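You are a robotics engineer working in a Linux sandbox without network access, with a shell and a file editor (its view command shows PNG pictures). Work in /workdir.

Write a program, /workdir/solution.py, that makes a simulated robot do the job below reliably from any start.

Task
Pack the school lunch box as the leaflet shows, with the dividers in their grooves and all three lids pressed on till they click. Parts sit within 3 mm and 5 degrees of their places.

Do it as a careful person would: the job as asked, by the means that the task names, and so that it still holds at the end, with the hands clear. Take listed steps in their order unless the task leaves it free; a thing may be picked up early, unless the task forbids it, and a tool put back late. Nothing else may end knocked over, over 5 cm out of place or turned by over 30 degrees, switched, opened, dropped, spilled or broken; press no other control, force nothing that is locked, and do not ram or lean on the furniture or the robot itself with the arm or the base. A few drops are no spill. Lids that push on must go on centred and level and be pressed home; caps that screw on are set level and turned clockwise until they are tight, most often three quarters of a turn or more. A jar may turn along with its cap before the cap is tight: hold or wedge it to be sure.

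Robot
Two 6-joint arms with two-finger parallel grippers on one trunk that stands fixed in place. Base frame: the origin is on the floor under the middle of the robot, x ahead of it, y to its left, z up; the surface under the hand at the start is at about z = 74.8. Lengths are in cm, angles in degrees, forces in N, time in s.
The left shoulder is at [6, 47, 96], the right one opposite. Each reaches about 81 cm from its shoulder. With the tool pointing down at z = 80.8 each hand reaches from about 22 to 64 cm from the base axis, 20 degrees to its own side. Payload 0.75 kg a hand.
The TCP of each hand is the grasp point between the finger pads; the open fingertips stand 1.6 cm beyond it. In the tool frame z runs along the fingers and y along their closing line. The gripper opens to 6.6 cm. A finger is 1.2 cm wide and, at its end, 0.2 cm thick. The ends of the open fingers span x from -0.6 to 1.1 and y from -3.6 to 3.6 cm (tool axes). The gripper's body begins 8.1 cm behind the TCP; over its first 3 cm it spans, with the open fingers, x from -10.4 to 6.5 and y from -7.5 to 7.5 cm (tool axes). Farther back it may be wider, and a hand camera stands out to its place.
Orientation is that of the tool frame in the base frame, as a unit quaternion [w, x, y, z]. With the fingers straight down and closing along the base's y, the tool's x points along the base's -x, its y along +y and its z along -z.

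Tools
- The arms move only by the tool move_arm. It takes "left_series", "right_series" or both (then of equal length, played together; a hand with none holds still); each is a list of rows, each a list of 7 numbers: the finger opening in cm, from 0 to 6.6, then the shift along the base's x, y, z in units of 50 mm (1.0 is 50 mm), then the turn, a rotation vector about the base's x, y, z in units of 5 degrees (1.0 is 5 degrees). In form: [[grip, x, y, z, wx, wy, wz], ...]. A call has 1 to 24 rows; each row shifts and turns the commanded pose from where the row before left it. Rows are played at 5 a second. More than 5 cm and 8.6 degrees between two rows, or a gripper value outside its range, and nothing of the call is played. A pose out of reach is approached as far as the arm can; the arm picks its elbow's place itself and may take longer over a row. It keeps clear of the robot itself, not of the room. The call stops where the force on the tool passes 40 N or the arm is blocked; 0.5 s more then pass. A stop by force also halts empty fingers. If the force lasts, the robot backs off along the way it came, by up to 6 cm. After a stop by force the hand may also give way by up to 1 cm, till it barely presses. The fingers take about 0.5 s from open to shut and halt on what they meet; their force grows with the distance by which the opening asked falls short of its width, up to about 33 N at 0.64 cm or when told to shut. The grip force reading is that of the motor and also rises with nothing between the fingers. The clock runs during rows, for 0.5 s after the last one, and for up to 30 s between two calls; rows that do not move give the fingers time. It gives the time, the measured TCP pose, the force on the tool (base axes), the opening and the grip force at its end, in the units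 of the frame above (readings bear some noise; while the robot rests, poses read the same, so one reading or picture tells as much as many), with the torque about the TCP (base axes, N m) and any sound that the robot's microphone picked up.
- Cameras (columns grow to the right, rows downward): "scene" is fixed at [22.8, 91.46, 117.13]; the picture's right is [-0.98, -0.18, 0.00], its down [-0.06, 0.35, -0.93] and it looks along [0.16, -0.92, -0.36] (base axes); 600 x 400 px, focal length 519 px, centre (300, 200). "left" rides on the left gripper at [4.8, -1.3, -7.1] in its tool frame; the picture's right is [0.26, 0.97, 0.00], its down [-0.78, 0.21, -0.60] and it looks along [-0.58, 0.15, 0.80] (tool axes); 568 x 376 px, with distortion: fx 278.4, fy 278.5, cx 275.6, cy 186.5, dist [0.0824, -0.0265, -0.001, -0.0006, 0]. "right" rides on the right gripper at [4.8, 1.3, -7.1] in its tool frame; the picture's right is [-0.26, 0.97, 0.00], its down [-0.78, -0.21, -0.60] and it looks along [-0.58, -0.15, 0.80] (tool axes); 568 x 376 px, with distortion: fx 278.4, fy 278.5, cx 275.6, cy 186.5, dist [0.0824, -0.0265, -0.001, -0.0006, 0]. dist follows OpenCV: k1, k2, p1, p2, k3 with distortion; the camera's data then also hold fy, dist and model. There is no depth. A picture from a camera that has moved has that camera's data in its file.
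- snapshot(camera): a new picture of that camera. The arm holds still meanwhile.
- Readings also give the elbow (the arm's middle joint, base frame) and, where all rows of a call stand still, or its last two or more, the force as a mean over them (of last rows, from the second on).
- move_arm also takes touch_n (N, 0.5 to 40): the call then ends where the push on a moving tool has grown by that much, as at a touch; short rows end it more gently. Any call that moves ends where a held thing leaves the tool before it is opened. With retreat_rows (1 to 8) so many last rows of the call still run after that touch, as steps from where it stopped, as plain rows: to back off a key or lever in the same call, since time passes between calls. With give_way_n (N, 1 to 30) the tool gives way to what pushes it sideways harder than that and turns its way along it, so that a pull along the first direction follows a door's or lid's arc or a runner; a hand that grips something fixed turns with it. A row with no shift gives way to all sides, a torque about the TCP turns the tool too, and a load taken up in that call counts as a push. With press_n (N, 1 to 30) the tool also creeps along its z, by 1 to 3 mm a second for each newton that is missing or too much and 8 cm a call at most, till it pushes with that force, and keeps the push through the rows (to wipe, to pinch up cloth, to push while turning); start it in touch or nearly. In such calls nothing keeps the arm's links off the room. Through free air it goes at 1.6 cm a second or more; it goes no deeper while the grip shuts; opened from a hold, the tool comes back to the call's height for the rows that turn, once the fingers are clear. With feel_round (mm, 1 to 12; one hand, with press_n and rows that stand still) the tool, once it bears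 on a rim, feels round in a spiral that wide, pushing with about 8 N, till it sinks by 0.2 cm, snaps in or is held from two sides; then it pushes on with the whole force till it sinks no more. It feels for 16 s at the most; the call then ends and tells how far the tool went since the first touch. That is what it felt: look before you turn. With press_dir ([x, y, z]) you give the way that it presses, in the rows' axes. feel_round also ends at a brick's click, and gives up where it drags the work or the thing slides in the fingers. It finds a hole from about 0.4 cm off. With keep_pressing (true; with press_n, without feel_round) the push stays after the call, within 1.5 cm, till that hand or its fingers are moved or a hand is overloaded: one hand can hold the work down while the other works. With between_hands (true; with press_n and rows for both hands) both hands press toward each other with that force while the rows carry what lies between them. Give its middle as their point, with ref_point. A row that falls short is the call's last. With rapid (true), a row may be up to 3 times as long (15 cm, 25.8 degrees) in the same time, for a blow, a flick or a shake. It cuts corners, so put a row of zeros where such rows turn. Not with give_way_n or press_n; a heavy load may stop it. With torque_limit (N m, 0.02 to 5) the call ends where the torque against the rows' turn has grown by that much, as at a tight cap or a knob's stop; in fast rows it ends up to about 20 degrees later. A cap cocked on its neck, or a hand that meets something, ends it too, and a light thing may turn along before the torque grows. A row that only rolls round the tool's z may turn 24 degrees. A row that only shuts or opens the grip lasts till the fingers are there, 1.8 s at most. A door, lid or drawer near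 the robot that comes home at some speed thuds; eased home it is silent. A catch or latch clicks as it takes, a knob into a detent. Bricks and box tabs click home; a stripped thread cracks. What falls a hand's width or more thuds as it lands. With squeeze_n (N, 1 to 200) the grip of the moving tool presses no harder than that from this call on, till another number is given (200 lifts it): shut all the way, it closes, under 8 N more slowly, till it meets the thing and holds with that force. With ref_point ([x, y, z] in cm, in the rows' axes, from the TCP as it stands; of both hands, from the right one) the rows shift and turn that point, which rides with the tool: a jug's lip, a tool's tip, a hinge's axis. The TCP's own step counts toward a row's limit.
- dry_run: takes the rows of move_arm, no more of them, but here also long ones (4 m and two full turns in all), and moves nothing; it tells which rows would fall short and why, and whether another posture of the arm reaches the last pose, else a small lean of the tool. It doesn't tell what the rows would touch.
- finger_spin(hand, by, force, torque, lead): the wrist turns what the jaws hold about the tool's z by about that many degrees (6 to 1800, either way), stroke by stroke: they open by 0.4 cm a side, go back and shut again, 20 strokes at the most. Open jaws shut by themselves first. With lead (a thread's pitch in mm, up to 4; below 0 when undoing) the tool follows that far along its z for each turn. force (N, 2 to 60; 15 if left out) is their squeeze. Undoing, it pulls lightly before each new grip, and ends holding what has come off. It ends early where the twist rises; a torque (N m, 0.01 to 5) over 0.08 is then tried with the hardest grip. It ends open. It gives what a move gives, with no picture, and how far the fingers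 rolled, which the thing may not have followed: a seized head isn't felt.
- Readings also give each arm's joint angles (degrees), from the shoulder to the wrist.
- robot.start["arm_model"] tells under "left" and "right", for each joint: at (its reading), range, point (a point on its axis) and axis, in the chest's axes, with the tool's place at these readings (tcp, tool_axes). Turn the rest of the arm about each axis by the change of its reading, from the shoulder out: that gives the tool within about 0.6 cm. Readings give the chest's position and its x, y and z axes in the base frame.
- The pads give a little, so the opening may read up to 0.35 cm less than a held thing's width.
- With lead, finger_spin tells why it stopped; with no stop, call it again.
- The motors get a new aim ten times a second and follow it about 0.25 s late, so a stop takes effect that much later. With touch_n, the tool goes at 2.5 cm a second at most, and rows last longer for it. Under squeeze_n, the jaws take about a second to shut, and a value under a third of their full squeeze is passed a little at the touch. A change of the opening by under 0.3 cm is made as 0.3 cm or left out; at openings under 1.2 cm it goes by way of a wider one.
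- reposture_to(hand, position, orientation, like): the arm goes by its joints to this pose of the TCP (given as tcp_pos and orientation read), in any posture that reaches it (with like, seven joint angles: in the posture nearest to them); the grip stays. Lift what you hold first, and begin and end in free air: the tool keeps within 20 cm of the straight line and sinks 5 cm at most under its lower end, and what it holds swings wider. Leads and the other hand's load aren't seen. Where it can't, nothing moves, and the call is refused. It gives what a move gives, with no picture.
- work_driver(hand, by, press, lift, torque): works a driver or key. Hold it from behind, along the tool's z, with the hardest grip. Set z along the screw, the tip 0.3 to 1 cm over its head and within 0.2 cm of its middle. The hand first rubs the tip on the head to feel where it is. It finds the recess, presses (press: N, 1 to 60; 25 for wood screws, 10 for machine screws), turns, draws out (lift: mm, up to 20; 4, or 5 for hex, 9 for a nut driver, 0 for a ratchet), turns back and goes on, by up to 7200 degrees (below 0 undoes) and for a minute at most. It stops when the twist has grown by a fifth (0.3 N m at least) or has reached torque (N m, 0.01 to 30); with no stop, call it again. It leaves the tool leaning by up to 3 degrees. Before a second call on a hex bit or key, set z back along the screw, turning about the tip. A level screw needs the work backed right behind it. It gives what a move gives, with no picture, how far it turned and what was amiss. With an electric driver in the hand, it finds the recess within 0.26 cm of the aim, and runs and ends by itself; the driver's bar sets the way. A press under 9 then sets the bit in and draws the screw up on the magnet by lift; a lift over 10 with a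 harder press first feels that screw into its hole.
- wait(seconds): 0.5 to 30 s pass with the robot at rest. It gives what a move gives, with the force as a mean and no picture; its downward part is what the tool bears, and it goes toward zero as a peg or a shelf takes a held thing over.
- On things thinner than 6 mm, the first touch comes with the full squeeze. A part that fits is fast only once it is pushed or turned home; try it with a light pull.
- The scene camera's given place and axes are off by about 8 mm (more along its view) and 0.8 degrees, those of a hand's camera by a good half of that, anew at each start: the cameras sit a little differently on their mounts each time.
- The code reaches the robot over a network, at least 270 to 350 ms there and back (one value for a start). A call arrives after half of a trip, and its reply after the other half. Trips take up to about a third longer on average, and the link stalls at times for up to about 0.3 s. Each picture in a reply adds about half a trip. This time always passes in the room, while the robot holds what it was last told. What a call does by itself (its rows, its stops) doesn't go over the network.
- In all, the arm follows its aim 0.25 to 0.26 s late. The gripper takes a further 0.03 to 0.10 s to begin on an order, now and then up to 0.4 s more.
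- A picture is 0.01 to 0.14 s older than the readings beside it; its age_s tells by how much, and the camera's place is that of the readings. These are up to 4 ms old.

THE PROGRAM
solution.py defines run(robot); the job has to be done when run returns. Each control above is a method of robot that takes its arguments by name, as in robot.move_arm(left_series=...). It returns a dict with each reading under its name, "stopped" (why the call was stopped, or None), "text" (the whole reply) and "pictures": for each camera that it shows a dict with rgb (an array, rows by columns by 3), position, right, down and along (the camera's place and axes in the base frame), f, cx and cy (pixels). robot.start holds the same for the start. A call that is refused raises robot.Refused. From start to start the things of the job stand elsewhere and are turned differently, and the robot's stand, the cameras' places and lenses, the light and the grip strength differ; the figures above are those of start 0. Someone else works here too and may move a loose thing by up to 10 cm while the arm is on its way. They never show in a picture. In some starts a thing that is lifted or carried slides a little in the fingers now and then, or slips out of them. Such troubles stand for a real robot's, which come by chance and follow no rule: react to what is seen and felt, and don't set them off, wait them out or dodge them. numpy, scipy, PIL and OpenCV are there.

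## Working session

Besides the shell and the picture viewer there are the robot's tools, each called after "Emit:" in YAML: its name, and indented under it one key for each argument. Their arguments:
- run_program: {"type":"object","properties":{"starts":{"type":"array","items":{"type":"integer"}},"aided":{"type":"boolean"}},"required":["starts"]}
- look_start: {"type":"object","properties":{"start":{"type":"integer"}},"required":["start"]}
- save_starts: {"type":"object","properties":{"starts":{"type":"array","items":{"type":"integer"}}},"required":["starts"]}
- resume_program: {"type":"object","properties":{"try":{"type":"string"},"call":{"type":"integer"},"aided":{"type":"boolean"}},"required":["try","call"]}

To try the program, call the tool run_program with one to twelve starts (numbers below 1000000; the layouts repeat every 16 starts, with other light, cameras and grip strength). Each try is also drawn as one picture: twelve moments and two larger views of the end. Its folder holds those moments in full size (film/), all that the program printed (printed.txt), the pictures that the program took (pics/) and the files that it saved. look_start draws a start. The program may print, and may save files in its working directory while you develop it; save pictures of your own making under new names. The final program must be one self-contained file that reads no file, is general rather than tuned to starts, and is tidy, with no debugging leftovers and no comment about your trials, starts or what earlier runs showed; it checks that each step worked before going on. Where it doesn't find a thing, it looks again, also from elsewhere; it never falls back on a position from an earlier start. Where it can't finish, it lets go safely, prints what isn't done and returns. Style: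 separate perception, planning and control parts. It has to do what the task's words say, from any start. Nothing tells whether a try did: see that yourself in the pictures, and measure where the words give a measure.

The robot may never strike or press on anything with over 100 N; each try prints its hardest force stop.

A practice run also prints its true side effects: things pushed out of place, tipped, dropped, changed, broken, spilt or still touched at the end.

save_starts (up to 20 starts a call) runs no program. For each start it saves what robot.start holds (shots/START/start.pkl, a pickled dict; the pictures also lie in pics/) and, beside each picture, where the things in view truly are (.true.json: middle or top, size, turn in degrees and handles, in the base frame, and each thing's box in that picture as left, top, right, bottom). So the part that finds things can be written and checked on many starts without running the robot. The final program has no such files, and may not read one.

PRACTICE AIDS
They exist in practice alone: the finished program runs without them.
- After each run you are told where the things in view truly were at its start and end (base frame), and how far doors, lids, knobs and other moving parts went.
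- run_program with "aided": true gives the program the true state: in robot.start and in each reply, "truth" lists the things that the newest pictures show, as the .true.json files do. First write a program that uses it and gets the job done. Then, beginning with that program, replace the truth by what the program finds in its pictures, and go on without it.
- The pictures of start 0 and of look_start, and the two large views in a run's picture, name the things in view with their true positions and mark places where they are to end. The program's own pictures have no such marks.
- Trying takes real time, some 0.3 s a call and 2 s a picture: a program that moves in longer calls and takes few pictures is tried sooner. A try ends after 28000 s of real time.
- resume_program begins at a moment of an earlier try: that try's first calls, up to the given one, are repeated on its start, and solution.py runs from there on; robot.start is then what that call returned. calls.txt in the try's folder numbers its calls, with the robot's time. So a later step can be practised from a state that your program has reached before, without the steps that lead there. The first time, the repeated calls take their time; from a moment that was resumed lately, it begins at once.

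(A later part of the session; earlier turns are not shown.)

```bash
cd /workdir; ls; wc -l src/*.py; diff -rq src backup/src_i; cat dev/build.sh; cat dev/drop.py
```

```text
backup
dev
notes.txt
pics
runs
shots
solution.py
src
src_old
start0
tmp
truths.txt
view
   168 src/a_geometry.py
   126 src/b_kinematics.py
   158 src/c_belief.py
   215 src/d_pictures.py
   161 src/e_things.py
   481 src/f_scene.py
   634 src/g_planning.py
   157 src/h_control.py
   534 src/i_skills.py
   365 src/j_job.py
  2999 total
Files src/b_kinematics.py and backup/src_i/b_kinematics.py differ
Files src/c_belief.py and backup/src_i/c_belief.py differ
Files src/e_things.py and backup/src_i/e_things.py differ
Files src/f_scene.py and backup/src_i/f_scene.py differ
Files src/g_planning.py and backup/src_i/g_planning.py differ
Files src/h_control.py and backup/src_i/h_control.py differ
Files src/i_skills.py and backup/src_i/i_skills.py differ
Files src/j_job.py and backup/src_i/j_job.py differ
#!/bin/bash
cd /workdir
cat src/*.py dev/trace.py "$@" > solution.py && python3 -m py_compile solution.py && rm -rf __pycache__


# ---------------------------------------------------------------- development: let things fall on purpose
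DROPS=dict(kinds=('long divider','short divider'),until=4)
_rng=np.random.default_rng(); _dropped=set(); _take=Handler.take
def take(s,thing,grasp,lift=2.0):
    ok=_take(s,thing,grasp,lift)
    if ok and lift>1 and thing.kind.name in DROPS['kinds'] and thing.kind is thing.kind.upright and id(thing) not in _dropped:
        arm=s.arms[grasp.side]; off=_rng.uniform(-1.2,1.2); note('DROP',thing.kind.name,round(off,2))
        if thing.kind in DIVIDERS: s.mover.go(arm,shifted(arm.pose,Z*3.5+arm.pose[:3,1]*off),1.5)
        else:
            spin=55 if arm.pose[:3,2]@(np.cross(arm.pose[:3,1],Z))<0 else -55
            s.mover.go(arm,shifted(arm.pose,Z*1.0)@pose(rotation=about_y(-spin)),1.5)
        _dropped.add(id(thing)); arm.set_grip(min(arm.release+.6,OPEN),4); s.mover.miss_load(arm)
    return ok
Handler.take=take
_pack=Job.pack
def pack(s,step):
    _pack(s,step)
    if s.steps.index(step)+1>=DROPS['until']: raise Hopeless('enough')
Job.pack=pack
traced(Job,'turn_up'); traced(Handler,'hand_over'); traced(Handler,'meet',lambda r,s,g,t,f,goal:note('MEET',short(r),joints_for(g.side,g.pose).round(),joints_for(t.side,t.pose).round(),TR.true(g.hand.held)))
```

```bash
cd /workdir; cat src/g_planning.py
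```

```text
# =============================================================================
# Planning: grips, free room and viewpoints
# =============================================================================
REACH = 58.5  # from shoulder to wrist
EXTRA_MOVE = 5.0  # what one more move costs, as against reaching far or leaning the hand
NO_WAY_ON = 35.0  # what it costs if a thing that is set down can't go on to its goal from there
RISE = 7.0  # the arm has to reach this high over any grip, too
STAND_OFF = 9.0  # from this far a hand closes in on what the other one holds


class Grip:
    """How a kind is taken: its width, the grip's height on it, and how far the fingertips reach past that.

    Only to be shifted, the thing may be gripped higher by what is to spare.
    Where there is no other way, the fingers may come at its sides askew by some angles."""

    def __init__(self, width, height, depth, opening=OPEN, spots=((0, 0, 0),), squeeze=200, spare=0.0, askew=(0,)):
        self.width, self.height, self.depth, self.opening = width, height, depth, opening
        self.spots, self.squeeze, self.spare, self.askew = spots, squeeze, spare, askew
        self.release = min(width + (0.45 if width > 2 else 1.3), OPEN)

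    def lying(self, frame):
        """The same grip on a round thing that has toppled, so that its upright frame has some pose."""
        x, _, z = apply(frame, Z * self.height)
        return Grip(self.width, z, 0.7, spots=[(x, 0, 0), (x, 0, 180)], squeeze=self.squeeze, spare=self.spare)


def edge_grip(*places):
    """A lying divider is taken by its long edges near one end, which leaves room for the other hand."""
    return Grip(4.1, 0.15, 0.2, 5.0, [(x, 0, 0) for x in places], squeeze=12, spare=0.5, askew=(0, 12, -12, 24, -24))


GRIPS = {
    BOX: Grip(0.7, 4.0, 0.6, 3.0, [(7.8, y, 90) for y in (0, 1.8, -1.8, 5.4, -5.4, 8.8, -8.8)]
              + [(x, 10.8, 0) for x in (2, -2, 5.5, -5.5)]),
    LONG_DIVIDER: Grip(0.3, 3.1, 0.6, 2.4, [(x, 0, yaw) for x in (2.2, -2.2, 3.7, -3.7) for yaw in (0, 180)]),
    SHORT_DIVIDER: Grip(0.3, 3.1, 0.6, 2.4),
    FREEZER_BLOCK: Grip(5.4, 1.1, 0.45, 6.4, [(x, 0, 0) for x in (0, -1.5, -3)]),
    SANDWICH: Grip(5.2, 2.0, 0.7, squeeze=4, spare=1.1, askew=(0, 7, -7, 12, -12)),
    MUFFIN: Grip(5.4, 3.0, 0.6, squeeze=4, spare=1.0),
    SATSUMA: Grip(5.4, 1.95, 0.45, squeeze=6, spare=1.3),
    BOX_LID: Grip(1.5, 4.0, 0.5, 4.0),
    **dict.fromkeys((PURPLE_POT, YELLOW_POT), Grip(5.5, 4.2, 0.5, squeeze=10, spare=0.5)),
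    **dict.fromkeys((CLOSED_PURPLE_POT, CLOSED_YELLOW_POT), Grip(5.7, 5.1, 0.55, squeeze=10, spare=0.4)),
    **dict.fromkeys((PURPLE_LID, YELLOW_LID), Grip(5.7, 0.85, 0.45)),
    LYING_LONG_DIVIDER: edge_grip(-3.5, -5.5),
    LYING_SHORT_DIVIDER: edge_grip(-2.5),
    CROSSWISE_SANDWICH: Grip(6.2, 2.1, 0.5, squeeze=4)}
GRIPS.update({kind: GRIPS[kind.upright].lying(kind.frame) for kind in LYING_CUPS})


class Goal:
    """Where a thing is to go: a pose on another thing, or in the room."""

    def __init__(self, base, local):
        self.base, self.local = base, local

    @property
    def pose(self):
        return self.base.pose @ self.local if self.base else self.local

    def turned(self, symmetry):
        return Goal(self.base, self.local @ symmetry)

    def nearest(self, thing):
        """The same goal, turned by that symmetry of a thing which lies nearest to its pose."""
        yaw, period = yaw_of(inverse(self.pose) @ thing.pose), thing.kind.period
        return self.turned(flat_pose(0, 0, 0, yaw - wrap(yaw, period) if period else yaw))

    def miss(self, thing):
        """How far a thing's middle is off sideways and in height, and by what angle it is turned and tilted."""
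        local = inverse(self.nearest(thing).pose) @ thing.pose
        shift = local[:3, 3] + (local[:3, 2] - Z) * thing.kind.height / 2
        return np.linalg.norm(shift[:2]), abs(shift[2]), abs(yaw_of(local)), tilt_of(local)

    def ends(self, divider):
        """Where the top corners of a divider are, measured from their places."""
        corners = np.outer([1, -1], X) * divider.kind.wire[:, 0].max() + Z * divider.kind.height
        return apply(inverse(self.nearest(divider).pose) @ divider.pose, corners) - corners

    def seats(self, thing, leniency):
        """Whether a thing sits in its grooves or its compartment, if not yet exactly, or a lid level on its rim."""
        sideways, height, _, tilt = self.miss(thing)
        if thing.kind in DIVIDERS:
            return (np.abs(self.ends(thing)) < (0.6, 0.35, 0.35)).all()
        if thing.kind in LIDS:
            return sideways < 0.65 and height < 0.38 and tilt < leniency * (1.0 if thing.kind is BOX_LID else 2.6)
        return sideways < 1.3 and height < 0.5 and tilt < 8


class Slot(Goal):
    """A divider's goal and the way there: one corner goes first and feels for the wall, which lines up the other.

    The corner pushes straight away from the box's middle, so that the box slides along and doesn't turn."""
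    RIM = BOX.height - BOX_FLOOR

    def __init__(self, box, local, kind):
        super().__init__(box, local)
        middle = inverse(local)[:2, 3]
        self.half, self.aside = kind.wire[:, 0].max(), 0.0
        self.lead = np.sign(local[0, 0]) if kind is LONG_DIVIDER else -np.sign(middle[0])
        self.outward = np.array([self.lead, -middle[1] / self.half, 0])

    def tipped(self, drop, past, depth):
        """The leading edge hangs so much lower than the middle; it is that far past its place where it crosses
        the rim, and that deep under it."""
        corner = (self.lead * (self.half + min(past, 0)), self.aside, self.RIM) + max(past, 0) * self.outward
        return pose(corner, about_y(self.lead * drop / self.half / DEG)) @ pose((-self.lead * self.half, 0, -depth))

    @property
    def entry(self):
        return self.tipped(0.65, -0.2, -0.6)


class Rim(Goal):
    """The box lid's goal and the way there: the corner next to the arm hooks over the box's, which lines up the others."""
    HALF = BOX_LID.wire.max(0) * [1, 1, 0]

    def __init__(self, box, local, side):
        super().__init__(box, local)
        self.outward = np.sign(apply(inverse(self.pose), SHOULDERS[side])) * [1, 1, 0]

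    def tipped(self, drop, past, depth):
        """The leading corner hangs so much lower than its neighbours, that far outside its place and that deep under the rim."""
        corner = self.outward * self.HALF
        tilt = turn(np.array([-1 / corner[1], 1 / corner[0], 0]) * drop / 2 / DEG)
        return pose(corner + past * self.outward + Z * (BOX.height - BOX_LID_SEAT - depth), tilt) @ pose(-corner)

    @property
    def entry(self):
        return self.tipped(1.2, 0.3, -0.5)


class Grasp:
    """A way to move a thing: the tool's pose on it, after turning the thing's frame by one of its symmetries."""

    def __init__(self, cost, side, hold, opening, first_turn, last_turn):
        self.cost, self.side, self.hold, self.opening = cost, side, hold, opening
        self.first_turn, self.last_turn = first_turn, last_turn

    def tool_on(self, thing):
        return thing.pose @ self.first_turn @ self.hold


def lean_cost(lean):
    return (lean / (25 if lean > 0 else 18)) ** 2


def reach_cost(reach):
    return np.where(reach < REACH, (np.maximum(reach - 50, 0) / 4) ** 2, np.inf)


def posture_cost(side, tool, rise=RISE):
    """What it costs an arm to be at a pose and to rise from there: its reach, and how near its joints are to their stops."""
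    joints, risen = joints_for(side, tool), shifted(tool, Z * rise)
    if not within_range(joints, 12):
        return np.inf
    above = joints_for(side, risen) if rise else joints
    if not within_range(above, 8) or np.abs(above - joints).max() > 50:
        return np.inf
    cramped = (max(joints[2] - 136, 0) / 6) ** 2 + (max(24 - joints[4], 0) / 6) ** 2
    return float(reach_cost(max(stretch(side, tool), stretch(side, risen)))) + 0.5 * (joints[5] / 120) ** 2 + cramped


def within_reach(side, tool):
    """Whether an arm can get to a pose at all, without the margins that a plan keeps."""
    return stretch(side, shifted(tool, Z * 4)) < REACH + 1.4 and within_range(joints_for(side, tool), 5)


@functools.lru_cache(maxsize=None)
def holds(kind):
    """The tool's poses on a kind, their costs, and the turns that leave the kind as it was."""
    grip, poses, costs = GRIPS[kind], [], []
    for (x, y, yaw), lean, askew in itertools.product(grip.spots, range(-25, 46, 5), grip.askew):
        rotation = turn(X * askew) @ leaning(yaw, lean)
        poses.append(pose((x, y, grip.height) - rotation @ (FINGERTIP - Z * grip.depth), rotation))
        off_centre = (0.3 if kind is FREEZER_BLOCK else 0.05) * (y if yaw == 90 else x) ** 2
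        costs.append(lean_cost(lean) + off_centre + abs(askew))
        if kind in LYING_CUPS:
            costs[-1] += lean_cost(slant_of(inverse(kind.frame) @ poses[-1]))
    turns = [flat_pose(0, 0, 0, yaw) for yaw in range(0, 360, kind.period or 15)]
    return np.array(poses), np.array(costs), np.array(turns)


def reach_costs(kind, side, poses):
    """A quick estimate that leaves out obstacles: the cost of each hold on a thing at each pose."""
    tools, _, turns = holds(kind)
    wrists = np.einsum("tij,hj->thi", turns, [np.r_[wrist_of(tool), 1] for tool in tools])
    arms = np.einsum("pij,thj->pthi", np.reshape(poses, (-1, 4, 4))[:, :3], wrists) - SHOULDERS[side]
    return reach_cost(np.linalg.norm(arms + Z * RISE, axis=-1).min(1) + 0.3)


def direct_costs(kind, start, goals):
    """A quick estimate of what it costs one hand to bring a thing from a pose to each of some others."""
    return np.min([holds(kind)[1] + reach_costs(kind, side, start) + reach_costs(kind, side, goals)
                   for side in SIDES], axis=(0, 2))


def handling_costs(kind, poses):
    """A quick estimate of what it costs the better hand to grip a thing at each of some poses."""
    return np.min([holds(kind)[1] + reach_costs(kind, side, poses) for side in SIDES], axis=(0, 2))


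def transfer_costs(kind, start, goals, handover=4.0):
    """Like direct_costs, but a thing that stands by itself may be set down on the way for the other hand."""
    relayed = EXTRA_MOVE + handover + min(handling_costs(kind, start)[0], 10) + handling_costs(kind, goals)
    return np.minimum(direct_costs(kind, start, goals), np.inf if kind in DIVIDERS else relayed)


def gripper(opening):
    return fingers(opening) + PALM


def chair_back(mat, sign):
    """The room that a chair may take which is pushed in at the table's end beyond a mat."""
    inner = MAT_HALF[1] + 6
    corners = [(x, sign * y, z) for x in (-8, 60) for y, z in [(inner, 0), (inner + 7, 27), (60, 27), (60, 0)]]
    return Solid(apply(mat.pose, corners))


class Obstacles:
    """The table, the things on it, whatever stands behind and beside them, and the posts under the shoulders."""
    PALM_WIRE = np.vstack([solid.wire(3.0) for solid in PALM])

    def __init__(self, scene, without=()):
        things = [thing for thing in scene.known() + scene.mats
                  if thing.sightings and thing not in without and not scene.holder(thing)]
        self.points = np.vstack([apply(thing.pose, thing.kind.wire) for thing in things] + [np.zeros((0, 3))])
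        self.solids = [(inverse(thing.pose), solid) for thing in things for solid in thing.kind.body]
        self.far_edge = scene.far_edge
        self.chairs = [chair_back(mat, sign) for mat, sign in zip(scene.mats, (1, -1)) if mat.sightings]

    def clearance(self, tool, opening, enough=1.0):
        """The least room round the gripper, up to what is enough."""
        solids = gripper(opening)
        corners = apply(tool, np.vstack([solid.corners for solid in solids]))
        heights = corners[:, 2] - TABLE
        room = min(enough, heights.min(), (self.far_edge + 2 + heights / 2 - corners[:, 0]).min())
        hull = np.r_[corners, apply(tool, self.PALM_WIRE)]
        for chair in self.chairs:
            room = min(room, chair.distance(hull).min() - 1.2)
        for shoulder in SHOULDERS.values():
            room = min(room, np.linalg.norm(np.maximum(hull - shoulder, (-np.inf, -np.inf, 0)), axis=1).min() - 9.5)
        points = apply(inverse(tool), self.points)
        points = points[(np.abs(points[:, :2]) < (13, 9)).all(1) & (points[:, 2] < 3)]
        pairs = [(solid, points) for solid in solids]
        pairs += [(solid, apply(to_thing, corners[heights < 10])) for to_thing, solid in self.solids]
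        for solid, points in pairs:
            near = points[((points - solid.middle) ** 2).sum(1) < (solid.radius + enough) ** 2]
            if len(near):
                room = min(room, solid.distance(near).min())
        return room

    def drop(self, tool, opening):
        """How far above a pose the fingers have to stay to be clear."""
        height = 0.0
        while height < 6:
            room = self.clearance(shifted(tool, Z * height), opening, 0.2)
            if room > 0.04:
                return height
            height += max(0.1, -room)
        return np.inf


def cheapest(costs, extra, limit):
    """The least sum of a listed cost and a further one that is slow to reckon, and its index."""
    best = (limit, None)
    for index in np.argsort(costs):
        if costs[index] >= best[0]:
            break
        best = min(best, (costs[index] + extra(index), index), key=lambda entry: entry[0])
    return best if best[1] is not None else (np.inf, None)


def room_cost(room):
    return ((0.8 - min(room, 0.8)) / 0.3) ** 2 if room > 0.05 else np.inf


def fall_cost(height):
    return 3 * height if height < 3.3 else np.inf


def retry_cost(thing, tool):
    """A grip that was tried at this very place has not got the thing away from there."""
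    return 3 * sum((np.array(gap(tool, tried)) < (2.5, 12)).all() for tried in thing.grips_tried)


def plan_grasp(scene, thing, start, goal, without=()):
    """The cheapest grasp that takes a thing from one pose to another, or None."""
    grip, (tools, costs, turns) = GRIPS[thing.kind], holds(thing.kind)
    obstacles, stops = Obstacles(scene, [thing, *without]), [(goal, RISE)]
    if thing.kind in DIVIDERS:
        stops.append((goal @ Slot(scene.box, inverse(scene.box.pose) @ goal, thing.kind).entry, 0))
    best = Grasp(np.inf, None, None, None, None, None)
    for side in scene.free_sides():
        bounds = costs + reach_costs(thing.kind, side, [start, goal]).sum(0)
        for index in np.argsort(bounds):
            if bounds[index] >= best.cost:
                break
            firsts, lasts = start @ turns @ tools[index], goal @ turns @ tools[index]
            first, first_turn = cheapest([posture_cost(side, tool) for tool in firsts], lambda k: room_cost(
                obstacles.clearance(firsts[k], grip.opening) + 0.4 * (grip.height < 1.5)
            ) + retry_cost(thing, firsts[k]), best.cost - costs[index])
            if first_turn is None:
                continue
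< truncated lines 308-369 >
...rue):
        free = np.zeros(self.SHAPE, np.uint8)
        mats = [apply(mat.pose, MAT.foot) for mat in scene.mats]
        sideways = np.vstack(mats)[:, 1]
        low, high = self.cells([(scene.near_edge, sideways.min()), (scene.far_edge, sideways.max())])
        free[low[0]:high[0], low[1]:high[1]] = 1
        cv2.polylines(free, [self.hull(points) for points in mats], True, 0)
        free |= not with_edges
        for points in footprints:
            cv2.fillConvexPoly(free, self.hull(points), 0)
        self.room = cv2.distanceTransform(free, cv2.DIST_L2, 5) * self.CELL

    def cells(self, points):
        cells = np.round((np.asarray(points)[..., :2] - self.CORNER) / self.CELL).astype(np.int32)
        return np.clip(cells, 0, np.array(self.SHAPE, np.int32) - 1)

    def hull(self, points):
        return cv2.convexHull(np.ascontiguousarray(self.cells(points)[:, ::-1]))

    def margins(self, kind, poses):
        """The least room round a kind at each of some poses."""
        rim = kind.wire[np.unique(np.round(kind.wire[:, :2] / 0.7), axis=0, return_index=True)[1]]
        cells = self.cells(np.einsum("pij,nj->pni", poses[:, :2, :3], rim) + poses[:, None, :2, 3])
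        return self.room[cells[..., 0], cells[..., 1]].min(1)


def footprint(kind, *poses, margin=0.0):
    """Points whose hull covers a thing on its way over some poses."""
    points = np.vstack([apply(at, kind.wire) for at in poses])
    points = cv2.convexHull(points[:, :2].astype(np.float32))[:, 0]
    return (points[:, None] + ring(margin, 0, 8)[:, :2]).reshape(-1, 2)


def overlap(first, second):
    hulls = [cv2.convexHull(points.astype(np.float32)) for points in (first, second)]
    return cv2.intersectConvexConvex(*hulls)[0] > 0


def in_the_way(scene, area):
    """The things outside the box that stand in an area."""
    return [thing for thing in scene.parts if thing.sightings and not thing.parent
            and thing.kind.upright not in DIVIDERS + (BOX_LID,) and overlap(footprint(thing.kind, thing.pose), area)]


def lane(box, goal):
    """The area that the box needs on its way to a goal, with room for a finger there. What it stands next to, it may leave behind."""
    way = goal[:3, 3] - box.place
    started = shifted(box.pose, way * 1.5 / max(np.linalg.norm(way), 1.5))
    return np.vstack([footprint(BOX, started, margin=0.6), footprint(BOX, goal, margin=1.2)])


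def table_spots(scene):
    return np.array(list(itertools.product(np.arange(scene.near_edge + 3, scene.far_edge - 3), np.arange(-60, 60))))


def handover_costs(scene, stations):
    """For each pose of the box, what it costs both hands to reach the best spot that it leaves free."""
    floor, spots = FloorPlan(scene), table_spots(scene)
    spots = spots[floor.room[tuple(floor.cells(spots).T)] > 3.5]
    places = np.c_[spots, scene.ground(SANDWICH, spots)]
    poses, costs = np.array([pose(place) for place in places]), holds(SATSUMA)[1]
    costs = sum((np.where(costs > 1.5, np.inf, costs) + reach_costs(SATSUMA, side, poses)).min(1) for side in SIDES)
    free = [(np.abs(apply(inverse(station), places)[:, :2]) > (12.8, 15.8)).any(1) for station in stations]
    return np.minimum(np.where(free, costs, np.inf).min(1), NO_WAY_ON)


def task_costs(scene, tasks, stations):
    """For each pose of the box, what some tasks cost: (kind, its poses now, its place in the box)."""
    costs, handover = np.zeros(len(stations)), handover_costs(scene, stations)
    for kind, starts, local in tasks:
        places, weight = [local], 1
        if kind in DIVIDERS:
            places, weight = [local, shifted(local @ Slot(scene.box, local, kind).entry, Z * -RISE)], 1.5
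        costs += weight * np.minimum(np.min([np.max([transfer_costs(kind, start, stations @ place, handover)
                                                     for place in places], 0) for start in starts], 0), 100)
    return costs


def plan_station(scene, work, shunned):
    """Where the box best stands, given a function that tells what the work to come costs at each of some poses.

    It should leave room for the fingers beside things that can be gripped only one way."""
    box, yaw = scene.box, np.mean([yaw_of(mat.pose) for mat in scene.mats])
    places = itertools.product(np.arange(scene.near_edge + 9, scene.near_edge + 22), box.place[1] + np.arange(-16, 17))
    poses = np.array([flat_pose(x, y, TABLE, yaw) for x, y in places])
    poses = np.r_[[box.pose], poses[FloorPlan(scene).margins(BOX, poses) > 0.7]]
    costs = np.r_[0, np.full(len(poses) - 1, EXTRA_MOVE)] + work(poses)
    for thing in [thing for thing in scene.known() if thing.kind in (SANDWICH, FREEZER_BLOCK) and not thing.parent]:
        room = FloorPlan(scene, [footprint(thing.kind, thing.pose)], False).margins(BOX, poses)
        costs += np.interp(room, [1.0, 1.2, 3.0], [0, EXTRA_MOVE, 0])
    for at in shunned:
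        costs += 100 * (np.linalg.norm(poses[:, :3, 3] - at[:3, 3], axis=1) < 3)

    def effort(index):
        if index and plan_drag(scene, poses[index]) is None:
            return np.inf
        return EXTRA_MOVE * len(in_the_way(scene, lane(box, poses[index]))) if index else 0

    return poses[cheapest(costs, effort, np.inf)[1]]


def plan_rest(scene, thing, goal, keep_free, without=(), gone=(), no_way_on=NO_WAY_ON):
    """The best free spot to stand a thing upright on its way to a goal: the cost of both legs, the spot and the first grasp.

    Some things may be left out of account altogether, and others as gone by the second leg,
    which never costs more than having no way on."""
    stood, spots, period = copy.copy(thing), table_spots(scene), thing.kind.period
    kind = stood.kind = thing.kind.upright
    turns = [flat_pose(0, 0, 0, yaw) for yaw in range(0, period or 1, max(period // 12, 1))]
    others = [footprint(other.kind, other.pose) for other in scene.known() if other not in [thing, *without]]
    floor = FloorPlan(scene, keep_free + others)
    spots = spots[floor.room[tuple(floor.cells(spots).T)] > GRIPS[kind].width / 2]
    poses = np.array([shifted(turned, place) for place in np.c_[spots, scene.ground(kind, spots)] for turned in turns])
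    poses = poses[floor.margins(kind, poses) > 0.8] if len(poses) else poses
    best = (np.inf, None, None)
    if not len(poses):
        return best
    crowding = np.maximum(3.5 - FloorPlan(scene, others, False).margins(kind, poses), 0) ** 2 / 2
    ends = poses @ inverse(thing.kind.frame)
    costs = direct_costs(thing.kind, thing.pose, ends) + np.minimum(direct_costs(kind, goal, poses), no_way_on) + crowding
    costs += 0.03 * np.linalg.norm(poses[:, :3, 3] - thing.place, axis=1)
    for _ in range(40 if thing.kind in LYING_CUPS else 20):
        index = np.argmin(costs)
        if costs[index] >= best[0]:
            break
        first = plan_grasp(scene, thing, thing.pose, ends[index], without=without)
        if first:
            second = plan_grasp(scene, stood, poses[index], goal, without=[thing, *without, *gone])
            cost = first.cost + min(second.cost if second else np.inf, no_way_on) + crowding[index]
            best = min(best, (cost, poses[index], first), key=lambda plan: plan[0])
        yaws = np.arctan2(poses[:, 1, 0], poses[:, 0, 0]) / DEG
        alike = np.abs(wrap(yaws - yaws[index], period or 360)) < 40
        costs[alike & (np.linalg.norm(poses[:, :3, 3] - poses[index, :3, 3], axis=1) < 2.5)] = np.inf
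    return best


def plan_draw(thing):
    """The point on a flat thing's top by which to draw it toward the nearer arm, and how far."""
    toward = toward_shoulder(min(SIDES, key=lambda side: np.linalg.norm(SHOULDERS[side] - thing.place)), thing.place)
    along = np.sign(thing.pose[:3, 0] @ toward) * 0.65 * thing.kind.wire[:, 0].max()
    return np.array([along, 0, thing.kind.height]), 8 * toward


def skeleton(side, tool):
    """Points along an arm from its elbow to its fingers."""
    _, points, _ = chain(side, joints_for(side, tool))
    return np.vstack([np.linspace(points[2], points[3], 8), np.linspace(points[3], tool[:3, 3] - 8 * tool[:3, 2], 4)])


def arms_apart(side, tool, other_side, other):
    """Whether two arms keep well clear of each other."""
    bones = np.linalg.norm(skeleton(side, tool)[:, None] - skeleton(other_side, other), axis=-1).min()
    if bones < 13 or bones > 32:
        return bones > 32
    solids = gripper(OPEN)
    corners = np.vstack([solid.corners for solid in solids])
    return all(solid.distance(apply(inverse(a) @ b, corners)).min() > 4
               for a, b in ((tool, other), (other, tool)) for solid in solids)


def hands_gap(tool, opening, other, other_opening):
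    """The least room between two grippers."""
    points = np.vstack([solid.wire() for solid in fingers(opening)] + [Obstacles.PALM_WIRE])
    return min(solid.distance(apply(inverse(other) @ tool, points)).min() for solid in gripper(other_opening))


def plan_handover(scene, thing, frame, goal):
    """How the free hand takes over a lying divider whose upright frame has some pose in it, to bring it to a goal.

    Gives the grasp and where in the air the giving hand has to be."""
    giver, kind, obstacles = scene.holder(thing), thing.kind.upright, Obstacles(scene)
    (side,), (tools, costs, turns), giving = scene.free_sides(), holds(kind), inverse(thing.local @ frame)
    opening, grasps = GRIPS[kind].opening, []
    for (tool, cost), first, last in itertools.product(zip(tools, costs), turns, turns):
        room = min(hands_gap(giving, giver.opening + 1, first @ tool @ pose(Z * -back), opening) for back in (0, 3))
        cost += room_cost(room) + min(posture_cost(side, goal @ last @ tool), 15)
        grasps.append(Grasp(cost, side, tool, opening, first, last))
    options = []
    for x, y, yaw, pitch, roll in itertools.product((8, 15), (-8, 0, 8), range(0, 360, 20), (-25, 0, 25), (-45, 45)):
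        at = pose((scene.near_edge + x, y, TABLE + 15), about_z(yaw) @ about_y(pitch) @ turn(X * roll))
        cost = posture_cost(giver.side, at @ giving, 0) + lean_cost(slant_of(at @ giving)) / 2
        options += [(cost + grasp.cost, at, grasp) for grasp in sorted(grasps, key=lambda grasp: grasp.cost)[:16]]

    def taking(index):
        _, at, grasp = options[index]
        tool = at @ grasp.first_turn @ grasp.hold
        cost = max(posture_cost(side, tool @ pose(Z * -back), 0) for back in (0, STAND_OFF))
        free = (cost < np.inf and min(obstacles.clearance(hand, OPEN) for hand in (tool, at @ giving)) > 0.9
                and arms_apart(giver.side, at @ giving, side, tool @ pose(Z * -STAND_OFF)))
        return cost + lean_cost(slant_of(tool)) / 2 if free else np.inf

    _, index = cheapest([option[0] for option in options], taking, np.inf)
    return (None, None) if index is None else (options[index][2], options[index][1] @ giving)


def viewpoint(hand, target, distance, swing, lean, row=130):
    """The tool's pose from which its camera shows a target in a row of the picture, between the fingers."""
    toward = target - SHOULDERS[hand.side]
    rotation = leaning(np.arctan2(toward[1], toward[0]) / DEG + swing * (1 if hand.side == "left" else -1), lean)
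    ray = np.array([0, (row - 186) / 278, 1])
    return pose(target - rotation @ apply(hand.camera.local, ray / np.linalg.norm(ray) * distance), rotation)


def plan_views(scene, middle, near=None):
    """One side, tool pose and target after another, to see all the table round a middle from several places.

    What lies near a given place counts for more, and so do things that have seldom been seen."""
    cells = middle + np.array(list(itertools.product(range(-20, 14, 3), range(-48, 49, 3), [2])))
    targets = middle + np.array(list(itertools.product(range(-18, 10, 9), range(-45, 46, 9), [2])))
    options, cameras, costs, sights = [], [], [], []
    hands = [scene.hands[side] for side in scene.free_sides()]
    for hand, target, swing, lean in itertools.product(hands, targets, range(-120, 121, 30), (-10, 5, 20)):
        tool = viewpoint(hand, target, 33, swing, lean, 160)
        camera = tool @ hand.camera.local
        if abs(camera[1, 3] - middle[1]) < 50 and posture_cost(hand.side, tool, 0) < 4:
            ahead = apply(inverse(camera), cells)
            distances, rays = np.linalg.norm(ahead, axis=1), ahead / np.maximum(ahead[:, 2:], 1)
            shown = (np.abs(rays[:, :2]) < (0.85, 0.55)).all(1) & (ahead[:, 2] > 5)
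            shown &= ~hidden(rays, np.inf, [(hand.camera.local, fingers(OPEN))])
            sights.append(shown * np.minimum((camera[2, 3] - TABLE) * 40 / distances ** 2, 1) ** 2)
            options.append((hand.side, tool, target))
            cameras.append(camera[:3, 3])
            costs.append(0.03 * posture_cost(hand.side, tool, 0) + (swing / 300) ** 2)
    sights, worth, wants = np.array(sights), 1 - np.array(costs), np.ones(len(cells))

    def close_to(place, width):
        return np.exp(-((cells - place)[:, :2] ** 2).sum(1) / (2 * width ** 2))

    if near is not None:
        wants += 40 * close_to(near, 8)
    for _ in range(28):
        doubts = sum(close_to(thing.place, 3) for thing in scene.known() if thing.sightings < 3)
        best = np.argmax(sights @ (wants + doubts) * worth)
        yield options[best]
        wants *= 1 - 0.65 * sights[best]
        worth = worth * np.interp(np.linalg.norm(cameras - cameras[best], axis=1), [3, 12], [0, 1])


def plan_park(hand):
    """Where a hand is out of the other's way; what it holds stays upright."""
    side, tool = hand.side, hand.tool.pose
    sign = np.sign(SHOULDERS[side][1])
    if not hand.held:
        return pose((30, 38 * sign, 103), leaning(-20 * sign, 0))
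    rotation = about_z(-20 * sign - joints_for(side, tool)[0]) @ tool[:3, :3]
    return pose(SHOULDERS[side] + (30, -11 * sign, 20) + HAND * rotation[:, 2], rotation)


def plan_post(scene, hand, worker, targets):
    """The pose from which an idle hand best watches the other one work at some points, or None."""
    target, best = targets.mean(0), (np.inf, None)
    busy = [shifted(worker.tool.pose, Z * rise) for rise in (-5, 0, RISE)]
    obstacles = Obstacles(scene)
    for distance, swing, lean in itertools.product(range(24, 41, 4), range(-75, 76, 25), (0, 12, 24, 36)):
        tool = viewpoint(hand, target, distance, swing, lean)
        cost = distance / 6 + posture_cost(hand.side, tool, 0) / 2 + ((lean - 24) / 20) ** 2
        if cost >= best[0] or tool[2, 3] < TABLE + 12 or obstacles.clearance(tool, OPEN, 2) < 2:
            continue
        camera = tool @ hand.camera.local
        ahead = apply(inverse(camera), targets)
        rays = ahead / ahead[:, 2:]
        cost += 6 * hidden(rays, ahead[:, 2] - 0.3, [(inverse(busy[1]) @ camera, gripper(worker.opening))]).mean()
        cost += 20 * (np.abs(rays[:, :2]) > (0.9, 0.6)).any(1).mean()
        if cost < best[0] and all(arms_apart(hand.side, tool, worker.side, other) for other in busy):
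            best = (cost, tool)
    return best[1]
```

```bash
cd /workdir; sed -n 305,372p src/g_planning.py; cat src/h_control.py
```

```text
            ) + retry_cost(thing, firsts[k]), best.cost - costs[index])
            if first_turn is None:
                continue
            postures = [max(posture_cost(side, stop @ turned @ tools[index], rise) for stop, rise in stops)
                        for turned in turns]
            last, last_turn = cheapest(postures, lambda k: fall_cost(
                obstacles.drop(lasts[k], grip.release)), best.cost - costs[index] - first)
            if costs[index] + first + last < best.cost:
                best = Grasp(costs[index] + first + last, side, tools[index], grip.opening,
                             turns[first_turn], turns[last_turn])
    return best if best.side else None


def plan_shift(scene, thing, goal):
    """The cheapest grasp, as high on a thing as the walls round it demand, that shifts it a little; or None."""
    grip, (tools, costs, turns) = GRIPS[thing.kind], holds(thing.kind)
    obstacles = Obstacles(scene, [thing])
    grasps = [Grasp(cost + posture_cost(side, thing.pose @ turned @ tool) + tightness, side, tool,
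                    min(grip.width + play, OPEN), turned, turned)
              for side in scene.free_sides() for tool, cost in zip(tools, costs) for turned in turns
              for play, tightness in ((0.9, 0), (0.55, 2), (0.25, 6))]

    def height(grasp):
        return max(obstacles.drop(grasp.tool_on(thing), grasp.opening),
                   obstacles.drop(goal @ grasp.last_turn @ grasp.hold, min(grip.release, grasp.opening)))

    _, index = cheapest([grasp.cost for grasp in grasps], lambda k: np.interp(
        height(grasps[k]), [0, grip.spare + 0.01], [0, 3], right=np.inf), np.inf)
    if index is None:
        return None
    grasps[index].hold = shifted(grasps[index].hold, Z * height(grasps[index]))
    return grasps[index]


def plan_drag(scene, goal):
    """The cheapest pinch on a wall by which to drag the box along its cleared lane to a goal, or None."""
    tools, costs, turns = holds(BOX)
    box, opening = scene.box, GRIPS[BOX].opening
    cleared = [box] + in_the_way(scene, lane(box, goal))
    before, after = Obstacles(scene, cleared), Obstacles(scene, cleared + scene.packed())
    grasps = [Grasp(cost + posture_cost(side, box.pose @ turned @ tool) + posture_cost(side, goal @ turned @ tool),
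                    side, tool, opening, turned, turned)
              for side in scene.free_sides() for tool, cost in zip(tools, costs) for turned in turns]
    _, index = cheapest([grasp.cost for grasp in grasps], lambda k: room_cost(min(
        before.clearance(grasps[k].tool_on(box), opening),
        after.clearance(goal @ grasps[k].first_turn @ grasps[k].hold, opening))), np.inf)
    return None if index is None else grasps[index]


def plan_touch(scene, point, without):
    """The side and pose in which shut fingers best press down on a point, or None."""
    obstacles, options = Obstacles(scene, without), []
    for side, yaw, lean in itertools.product(scene.free_sides(), range(0, 360, 15), range(0, 46, 5)):
        rotation = leaning(yaw, lean)
        options.append((side, pose(point - rotation @ (FINGERTIP + 0.5 * X * min(lean / 5, 1)), rotation), lean))
    _, index = cheapest([posture_cost(side, tool) + lean_cost(lean) for side, tool, lean in options],
                        lambda k: room_cost(obstacles.clearance(options[k][1], 0) + 0.5), np.inf)
    return None if index is None else options[index][:2]


class FloorPlan:
    """A map of how far each spot is from the edges of the table and of the mats, and from other things."""
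    CELL, CORNER, SHAPE = 0.25, np.array([0.0, -90.0]), (400, 720)

    def __init__(self, scene, footprints=(), with_edges=True):
        free = np.zeros(self.SHAPE, np.uint8)
        mats = [apply(mat.pose, MAT.foot) for mat in scene.mats]
        sideways = np.vstack(mats)[:, 1]


# =============================================================================
# Control: moving the arms
# =============================================================================
class Joints:
    """Sag and friction of an arm's soft joints, learnt from where the arm comes to rest."""
    STIFFNESS = np.array([2.0, 4.4, 3.9, 0.6, 1.2, 0.25])  # N m a degree
    FRICTION = np.array([0.19, 1.0, 0.38, 0.25, 0.35, 0.33])  # degrees by which a joint trails
    STILL = np.array([0.05, 0.08, 0.12, 0.12, 0.12, 0.2])  # a smaller turn isn't asked for

    def __init__(self):
        self.terms = np.c_[[0, -0.1, 0.25, 0, 0, 0], self.FRICTION]
        self.spread = np.array([np.diag([0.5 * f, 0.15 * f]) ** 2 for f in self.FRICTION])

    @staticmethod
    def loading(angles):
        """How the arm's weight adds to each joint's sag, and by what factor it changes its friction."""
        _, points, axes = chain("left", angles)
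        load = np.linalg.norm((points[3] + 8 * axes[5] - points[0])[:2]) / 50
        return np.array([0, 1.7 * load, 0, 0, 0, 0]), np.array([1, 0.28 + 0.9 * load, 1, 1, 1, 1])

    def aim(self, angles, senses):
        """The command under which joints that turn in those senses arrive at those angles."""
        sag, factors = self.loading(angles)
        return angles - sag - self.terms[:, 0] + self.terms[:, 1] * factors * senses

    def learn(self, angles, misses, senses, travel):
        factors = self.loading(angles)[1]
        for j, friction in enumerate(self.FRICTION):
            self.spread[j] += np.diag([0.03 + 0.15 * friction * min(travel / 40, 1), 0.01 * friction]) ** 2
            if senses[j]:
                row = np.array([1, -senses[j] * factors[j]])
                gain = self.spread[j] @ row / (row @ self.spread[j] @ row + 0.13 ** 2)
                self.terms[j] += gain * np.clip(misses[j], -0.5, 0.5)
                self.spread[j] -= np.outer(gain, row @ self.spread[j])


def paced(costs):
    """Where along a path each row ends, if a row may cost one: gentle at both ends."""
    total = max(costs.sum(), 1e-6)
    count = int(total) + 3
    rows = np.arange(count)
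    speeds = np.minimum(np.minimum((rows + 1) / 2, 0.15 * 2.0 ** (count - 1 - rows)), 1)
    while speeds.sum() < total:
        speeds = np.insert(speeds, len(speeds) // 2, 1)
    marks = np.cumsum(speeds) / speeds.sum() * total
    return np.interp(marks, np.r_[0, np.cumsum(costs)], np.arange(len(costs) + 1))


class Arm:
    """Moves one hand along true poses."""

    def __init__(self, robot, hand):
        self.robot, self.hand, self.side = robot, hand, hand.side
        self.joints = Joints()
        self.grip = self.release = OPEN
        self.adrift, self.clicks, self.mounts = False, 0, []
        self.read(robot.start)
        self.command = tool_at(self.side, self.joints.aim(hand.flange.readings, 0))

    @property
    def pose(self):
        return self.hand.tool.pose

    def read(self, reply):
        """The joint angles come rounded; the tool's place refines them."""
        self.reply = reply
        self.clicks += bool(re.search(r"heard:.*(snap|click)", reply["text"]))
        mirror = -1 if self.side == "left" else 1
        angles = np.array(reply[self.side + "_joint angles"])[[0, 1, 3, 4, 5, 6]] * [mirror, 1, 1, mirror, 1, mirror]
        place = tool_at(self.side, angles)[:3, 3]
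        self.hand.read(angles + np.linalg.pinv(lever_arms(self.side, angles, place), 0.1)
                       @ (reply[self.side + "_tcp_pos"] - place))
        self.hand.opening = reply[self.side + "_gripper_width"]

    def read_camera(self, picture):
        """A picture's place tells the joint angles finely, once the first few have shown how it rides on the tool."""
        nominal = camera_mount(self.side)
        if len(self.mounts) < 10:
            self.mounts.append(step_of(inverse(tool_at(self.side, self.hand.flange.readings) @ nominal) @ picture.given))
        self.hand.read(joints_for(self.side, picture.given @ inverse(nominal @ nudge(np.mean(self.mounts, 0)))))

    def play(self, commands, **options):
        """Send commanded poses as rows; tells why they were stopped, if so."""
        rows = []
        for command in commands:
            shift = command[:3, 3] - self.command[:3, 3]
            rotation = turn_vector(command[:3, :3] @ self.command[:3, :3].T)
            count = int(max(np.linalg.norm(shift) / 4.8, np.linalg.norm(rotation) / 8.4)) + 1
            rows += [[float(self.grip), *map(float, np.r_[shift, rotation] / 5 / count)]] * count
            self.command = command
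        for part in np.array_split(np.array(rows), (len(rows) + 23) // 24):
            self.read(self.robot.move_arm(**{self.side + "_series": part.tolist()}, **options))
            stopped = self.reply["stopped"] or ("out of reach" if "hand out of reach" in self.reply["text"] else None)
            if stopped:
                return self.lose_command(stopped)
        return None

    def lose_command(self, reason):
        """The arm isn't where it was sent, so its commanded pose is only roughly known."""
        self.command, self.adrift = tool_at(self.side, self.hand.flange.readings), True
        return reason

    def follow(self, path, pace=3.5, free=True, **options):
        """Go along close true poses by so many cm a row, making up for sag and friction."""
        start = self.hand.flange.readings
        joints = np.array([self.hand.readings_for(tool) for tool in path])
        steps = np.array([gap(a, b) for a, b in zip(path, path[1:])])
        costs = np.max([steps[:, 0] / pace, steps[:, 1] / (2.2 * pace),
                        np.abs(np.diff(joints, axis=0)).max(1) / (3 * pace)], axis=0)
        anchor, senses, commands = start.copy(), np.zeros(6), []
        for at in paced(costs):
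            angles = np.array([np.interp(at, np.arange(len(path)), joint) for joint in joints.T])
            moving = np.abs(angles - anchor) > Joints.STILL
            senses[moving], anchor[moving] = np.sign(angles - anchor)[moving], angles[moving]
            commands.append(tool_at(self.side, self.joints.aim(angles, senses)))
        commands += [commands[-1]] * 2 + [tool_at(self.side, self.joints.aim(angles, 0))]
        stopped = self.play(commands, **options)
        if free and not stopped:
            if not self.adrift and gap(self.pose, path[-1])[0] > 1.7:
                self.adrift = True
                return "it fell short"
            misses = self.hand.flange.readings - angles
            self.joints.learn(angles, misses, senses * (not self.adrift), np.linalg.norm(angles - start))
        return stopped

    def go(self, target, pace=1.0, **options):
        return self.follow(line(self.pose, target), pace, **options)

    def push(self, force):
        """Press straight down with about that force, and let up again."""
        angles = self.hand.flange.readings
        torques = -lever_arms(self.side, angles, tool_at(self.side, angles)[:3, 3])[2] / DEG / 100
        resting = self.joints.aim(angles, 0)
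        loaded = self.joints.aim(angles, np.clip(torques * 20, -1, 1)) + force * torques / Joints.STIFFNESS
        shares = [0.25, 0.5, 0.7, 0.85, 1, 1, 1, 1]
        stopped = self.play([tool_at(self.side, resting + share * (loaded - resting)) for share in shares])
        self.play([tool_at(self.side, self.joints.aim(self.hand.flange.readings, 0))] * 2)
        return stopped

    def anchor(self):
        """Put the commanded pose at a known place again, as is needed after a stop."""
        command = tool_at(self.side, self.joints.aim(self.hand.flange.readings, 0))
        vector = turn_vector(command[:3, :3]) * DEG
        angle = np.linalg.norm(vector)
        try:
            self.read(self.robot.reposture_to(
                hand=self.side, position=command[:3, 3].tolist(), like=self.reply[self.side + "_joint angles"],
                orientation=np.r_[np.cos(angle / 2), np.sin(angle / 2) * vector / angle].tolist()))
        except self.robot.Refused:
            return
        self.command, self.adrift = command, bool(self.reply["stopped"])

    def set_grip(self, opening, rows=3, **options):
        self.grip = opening
        return self.play([self.command] * rows, **options)
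```

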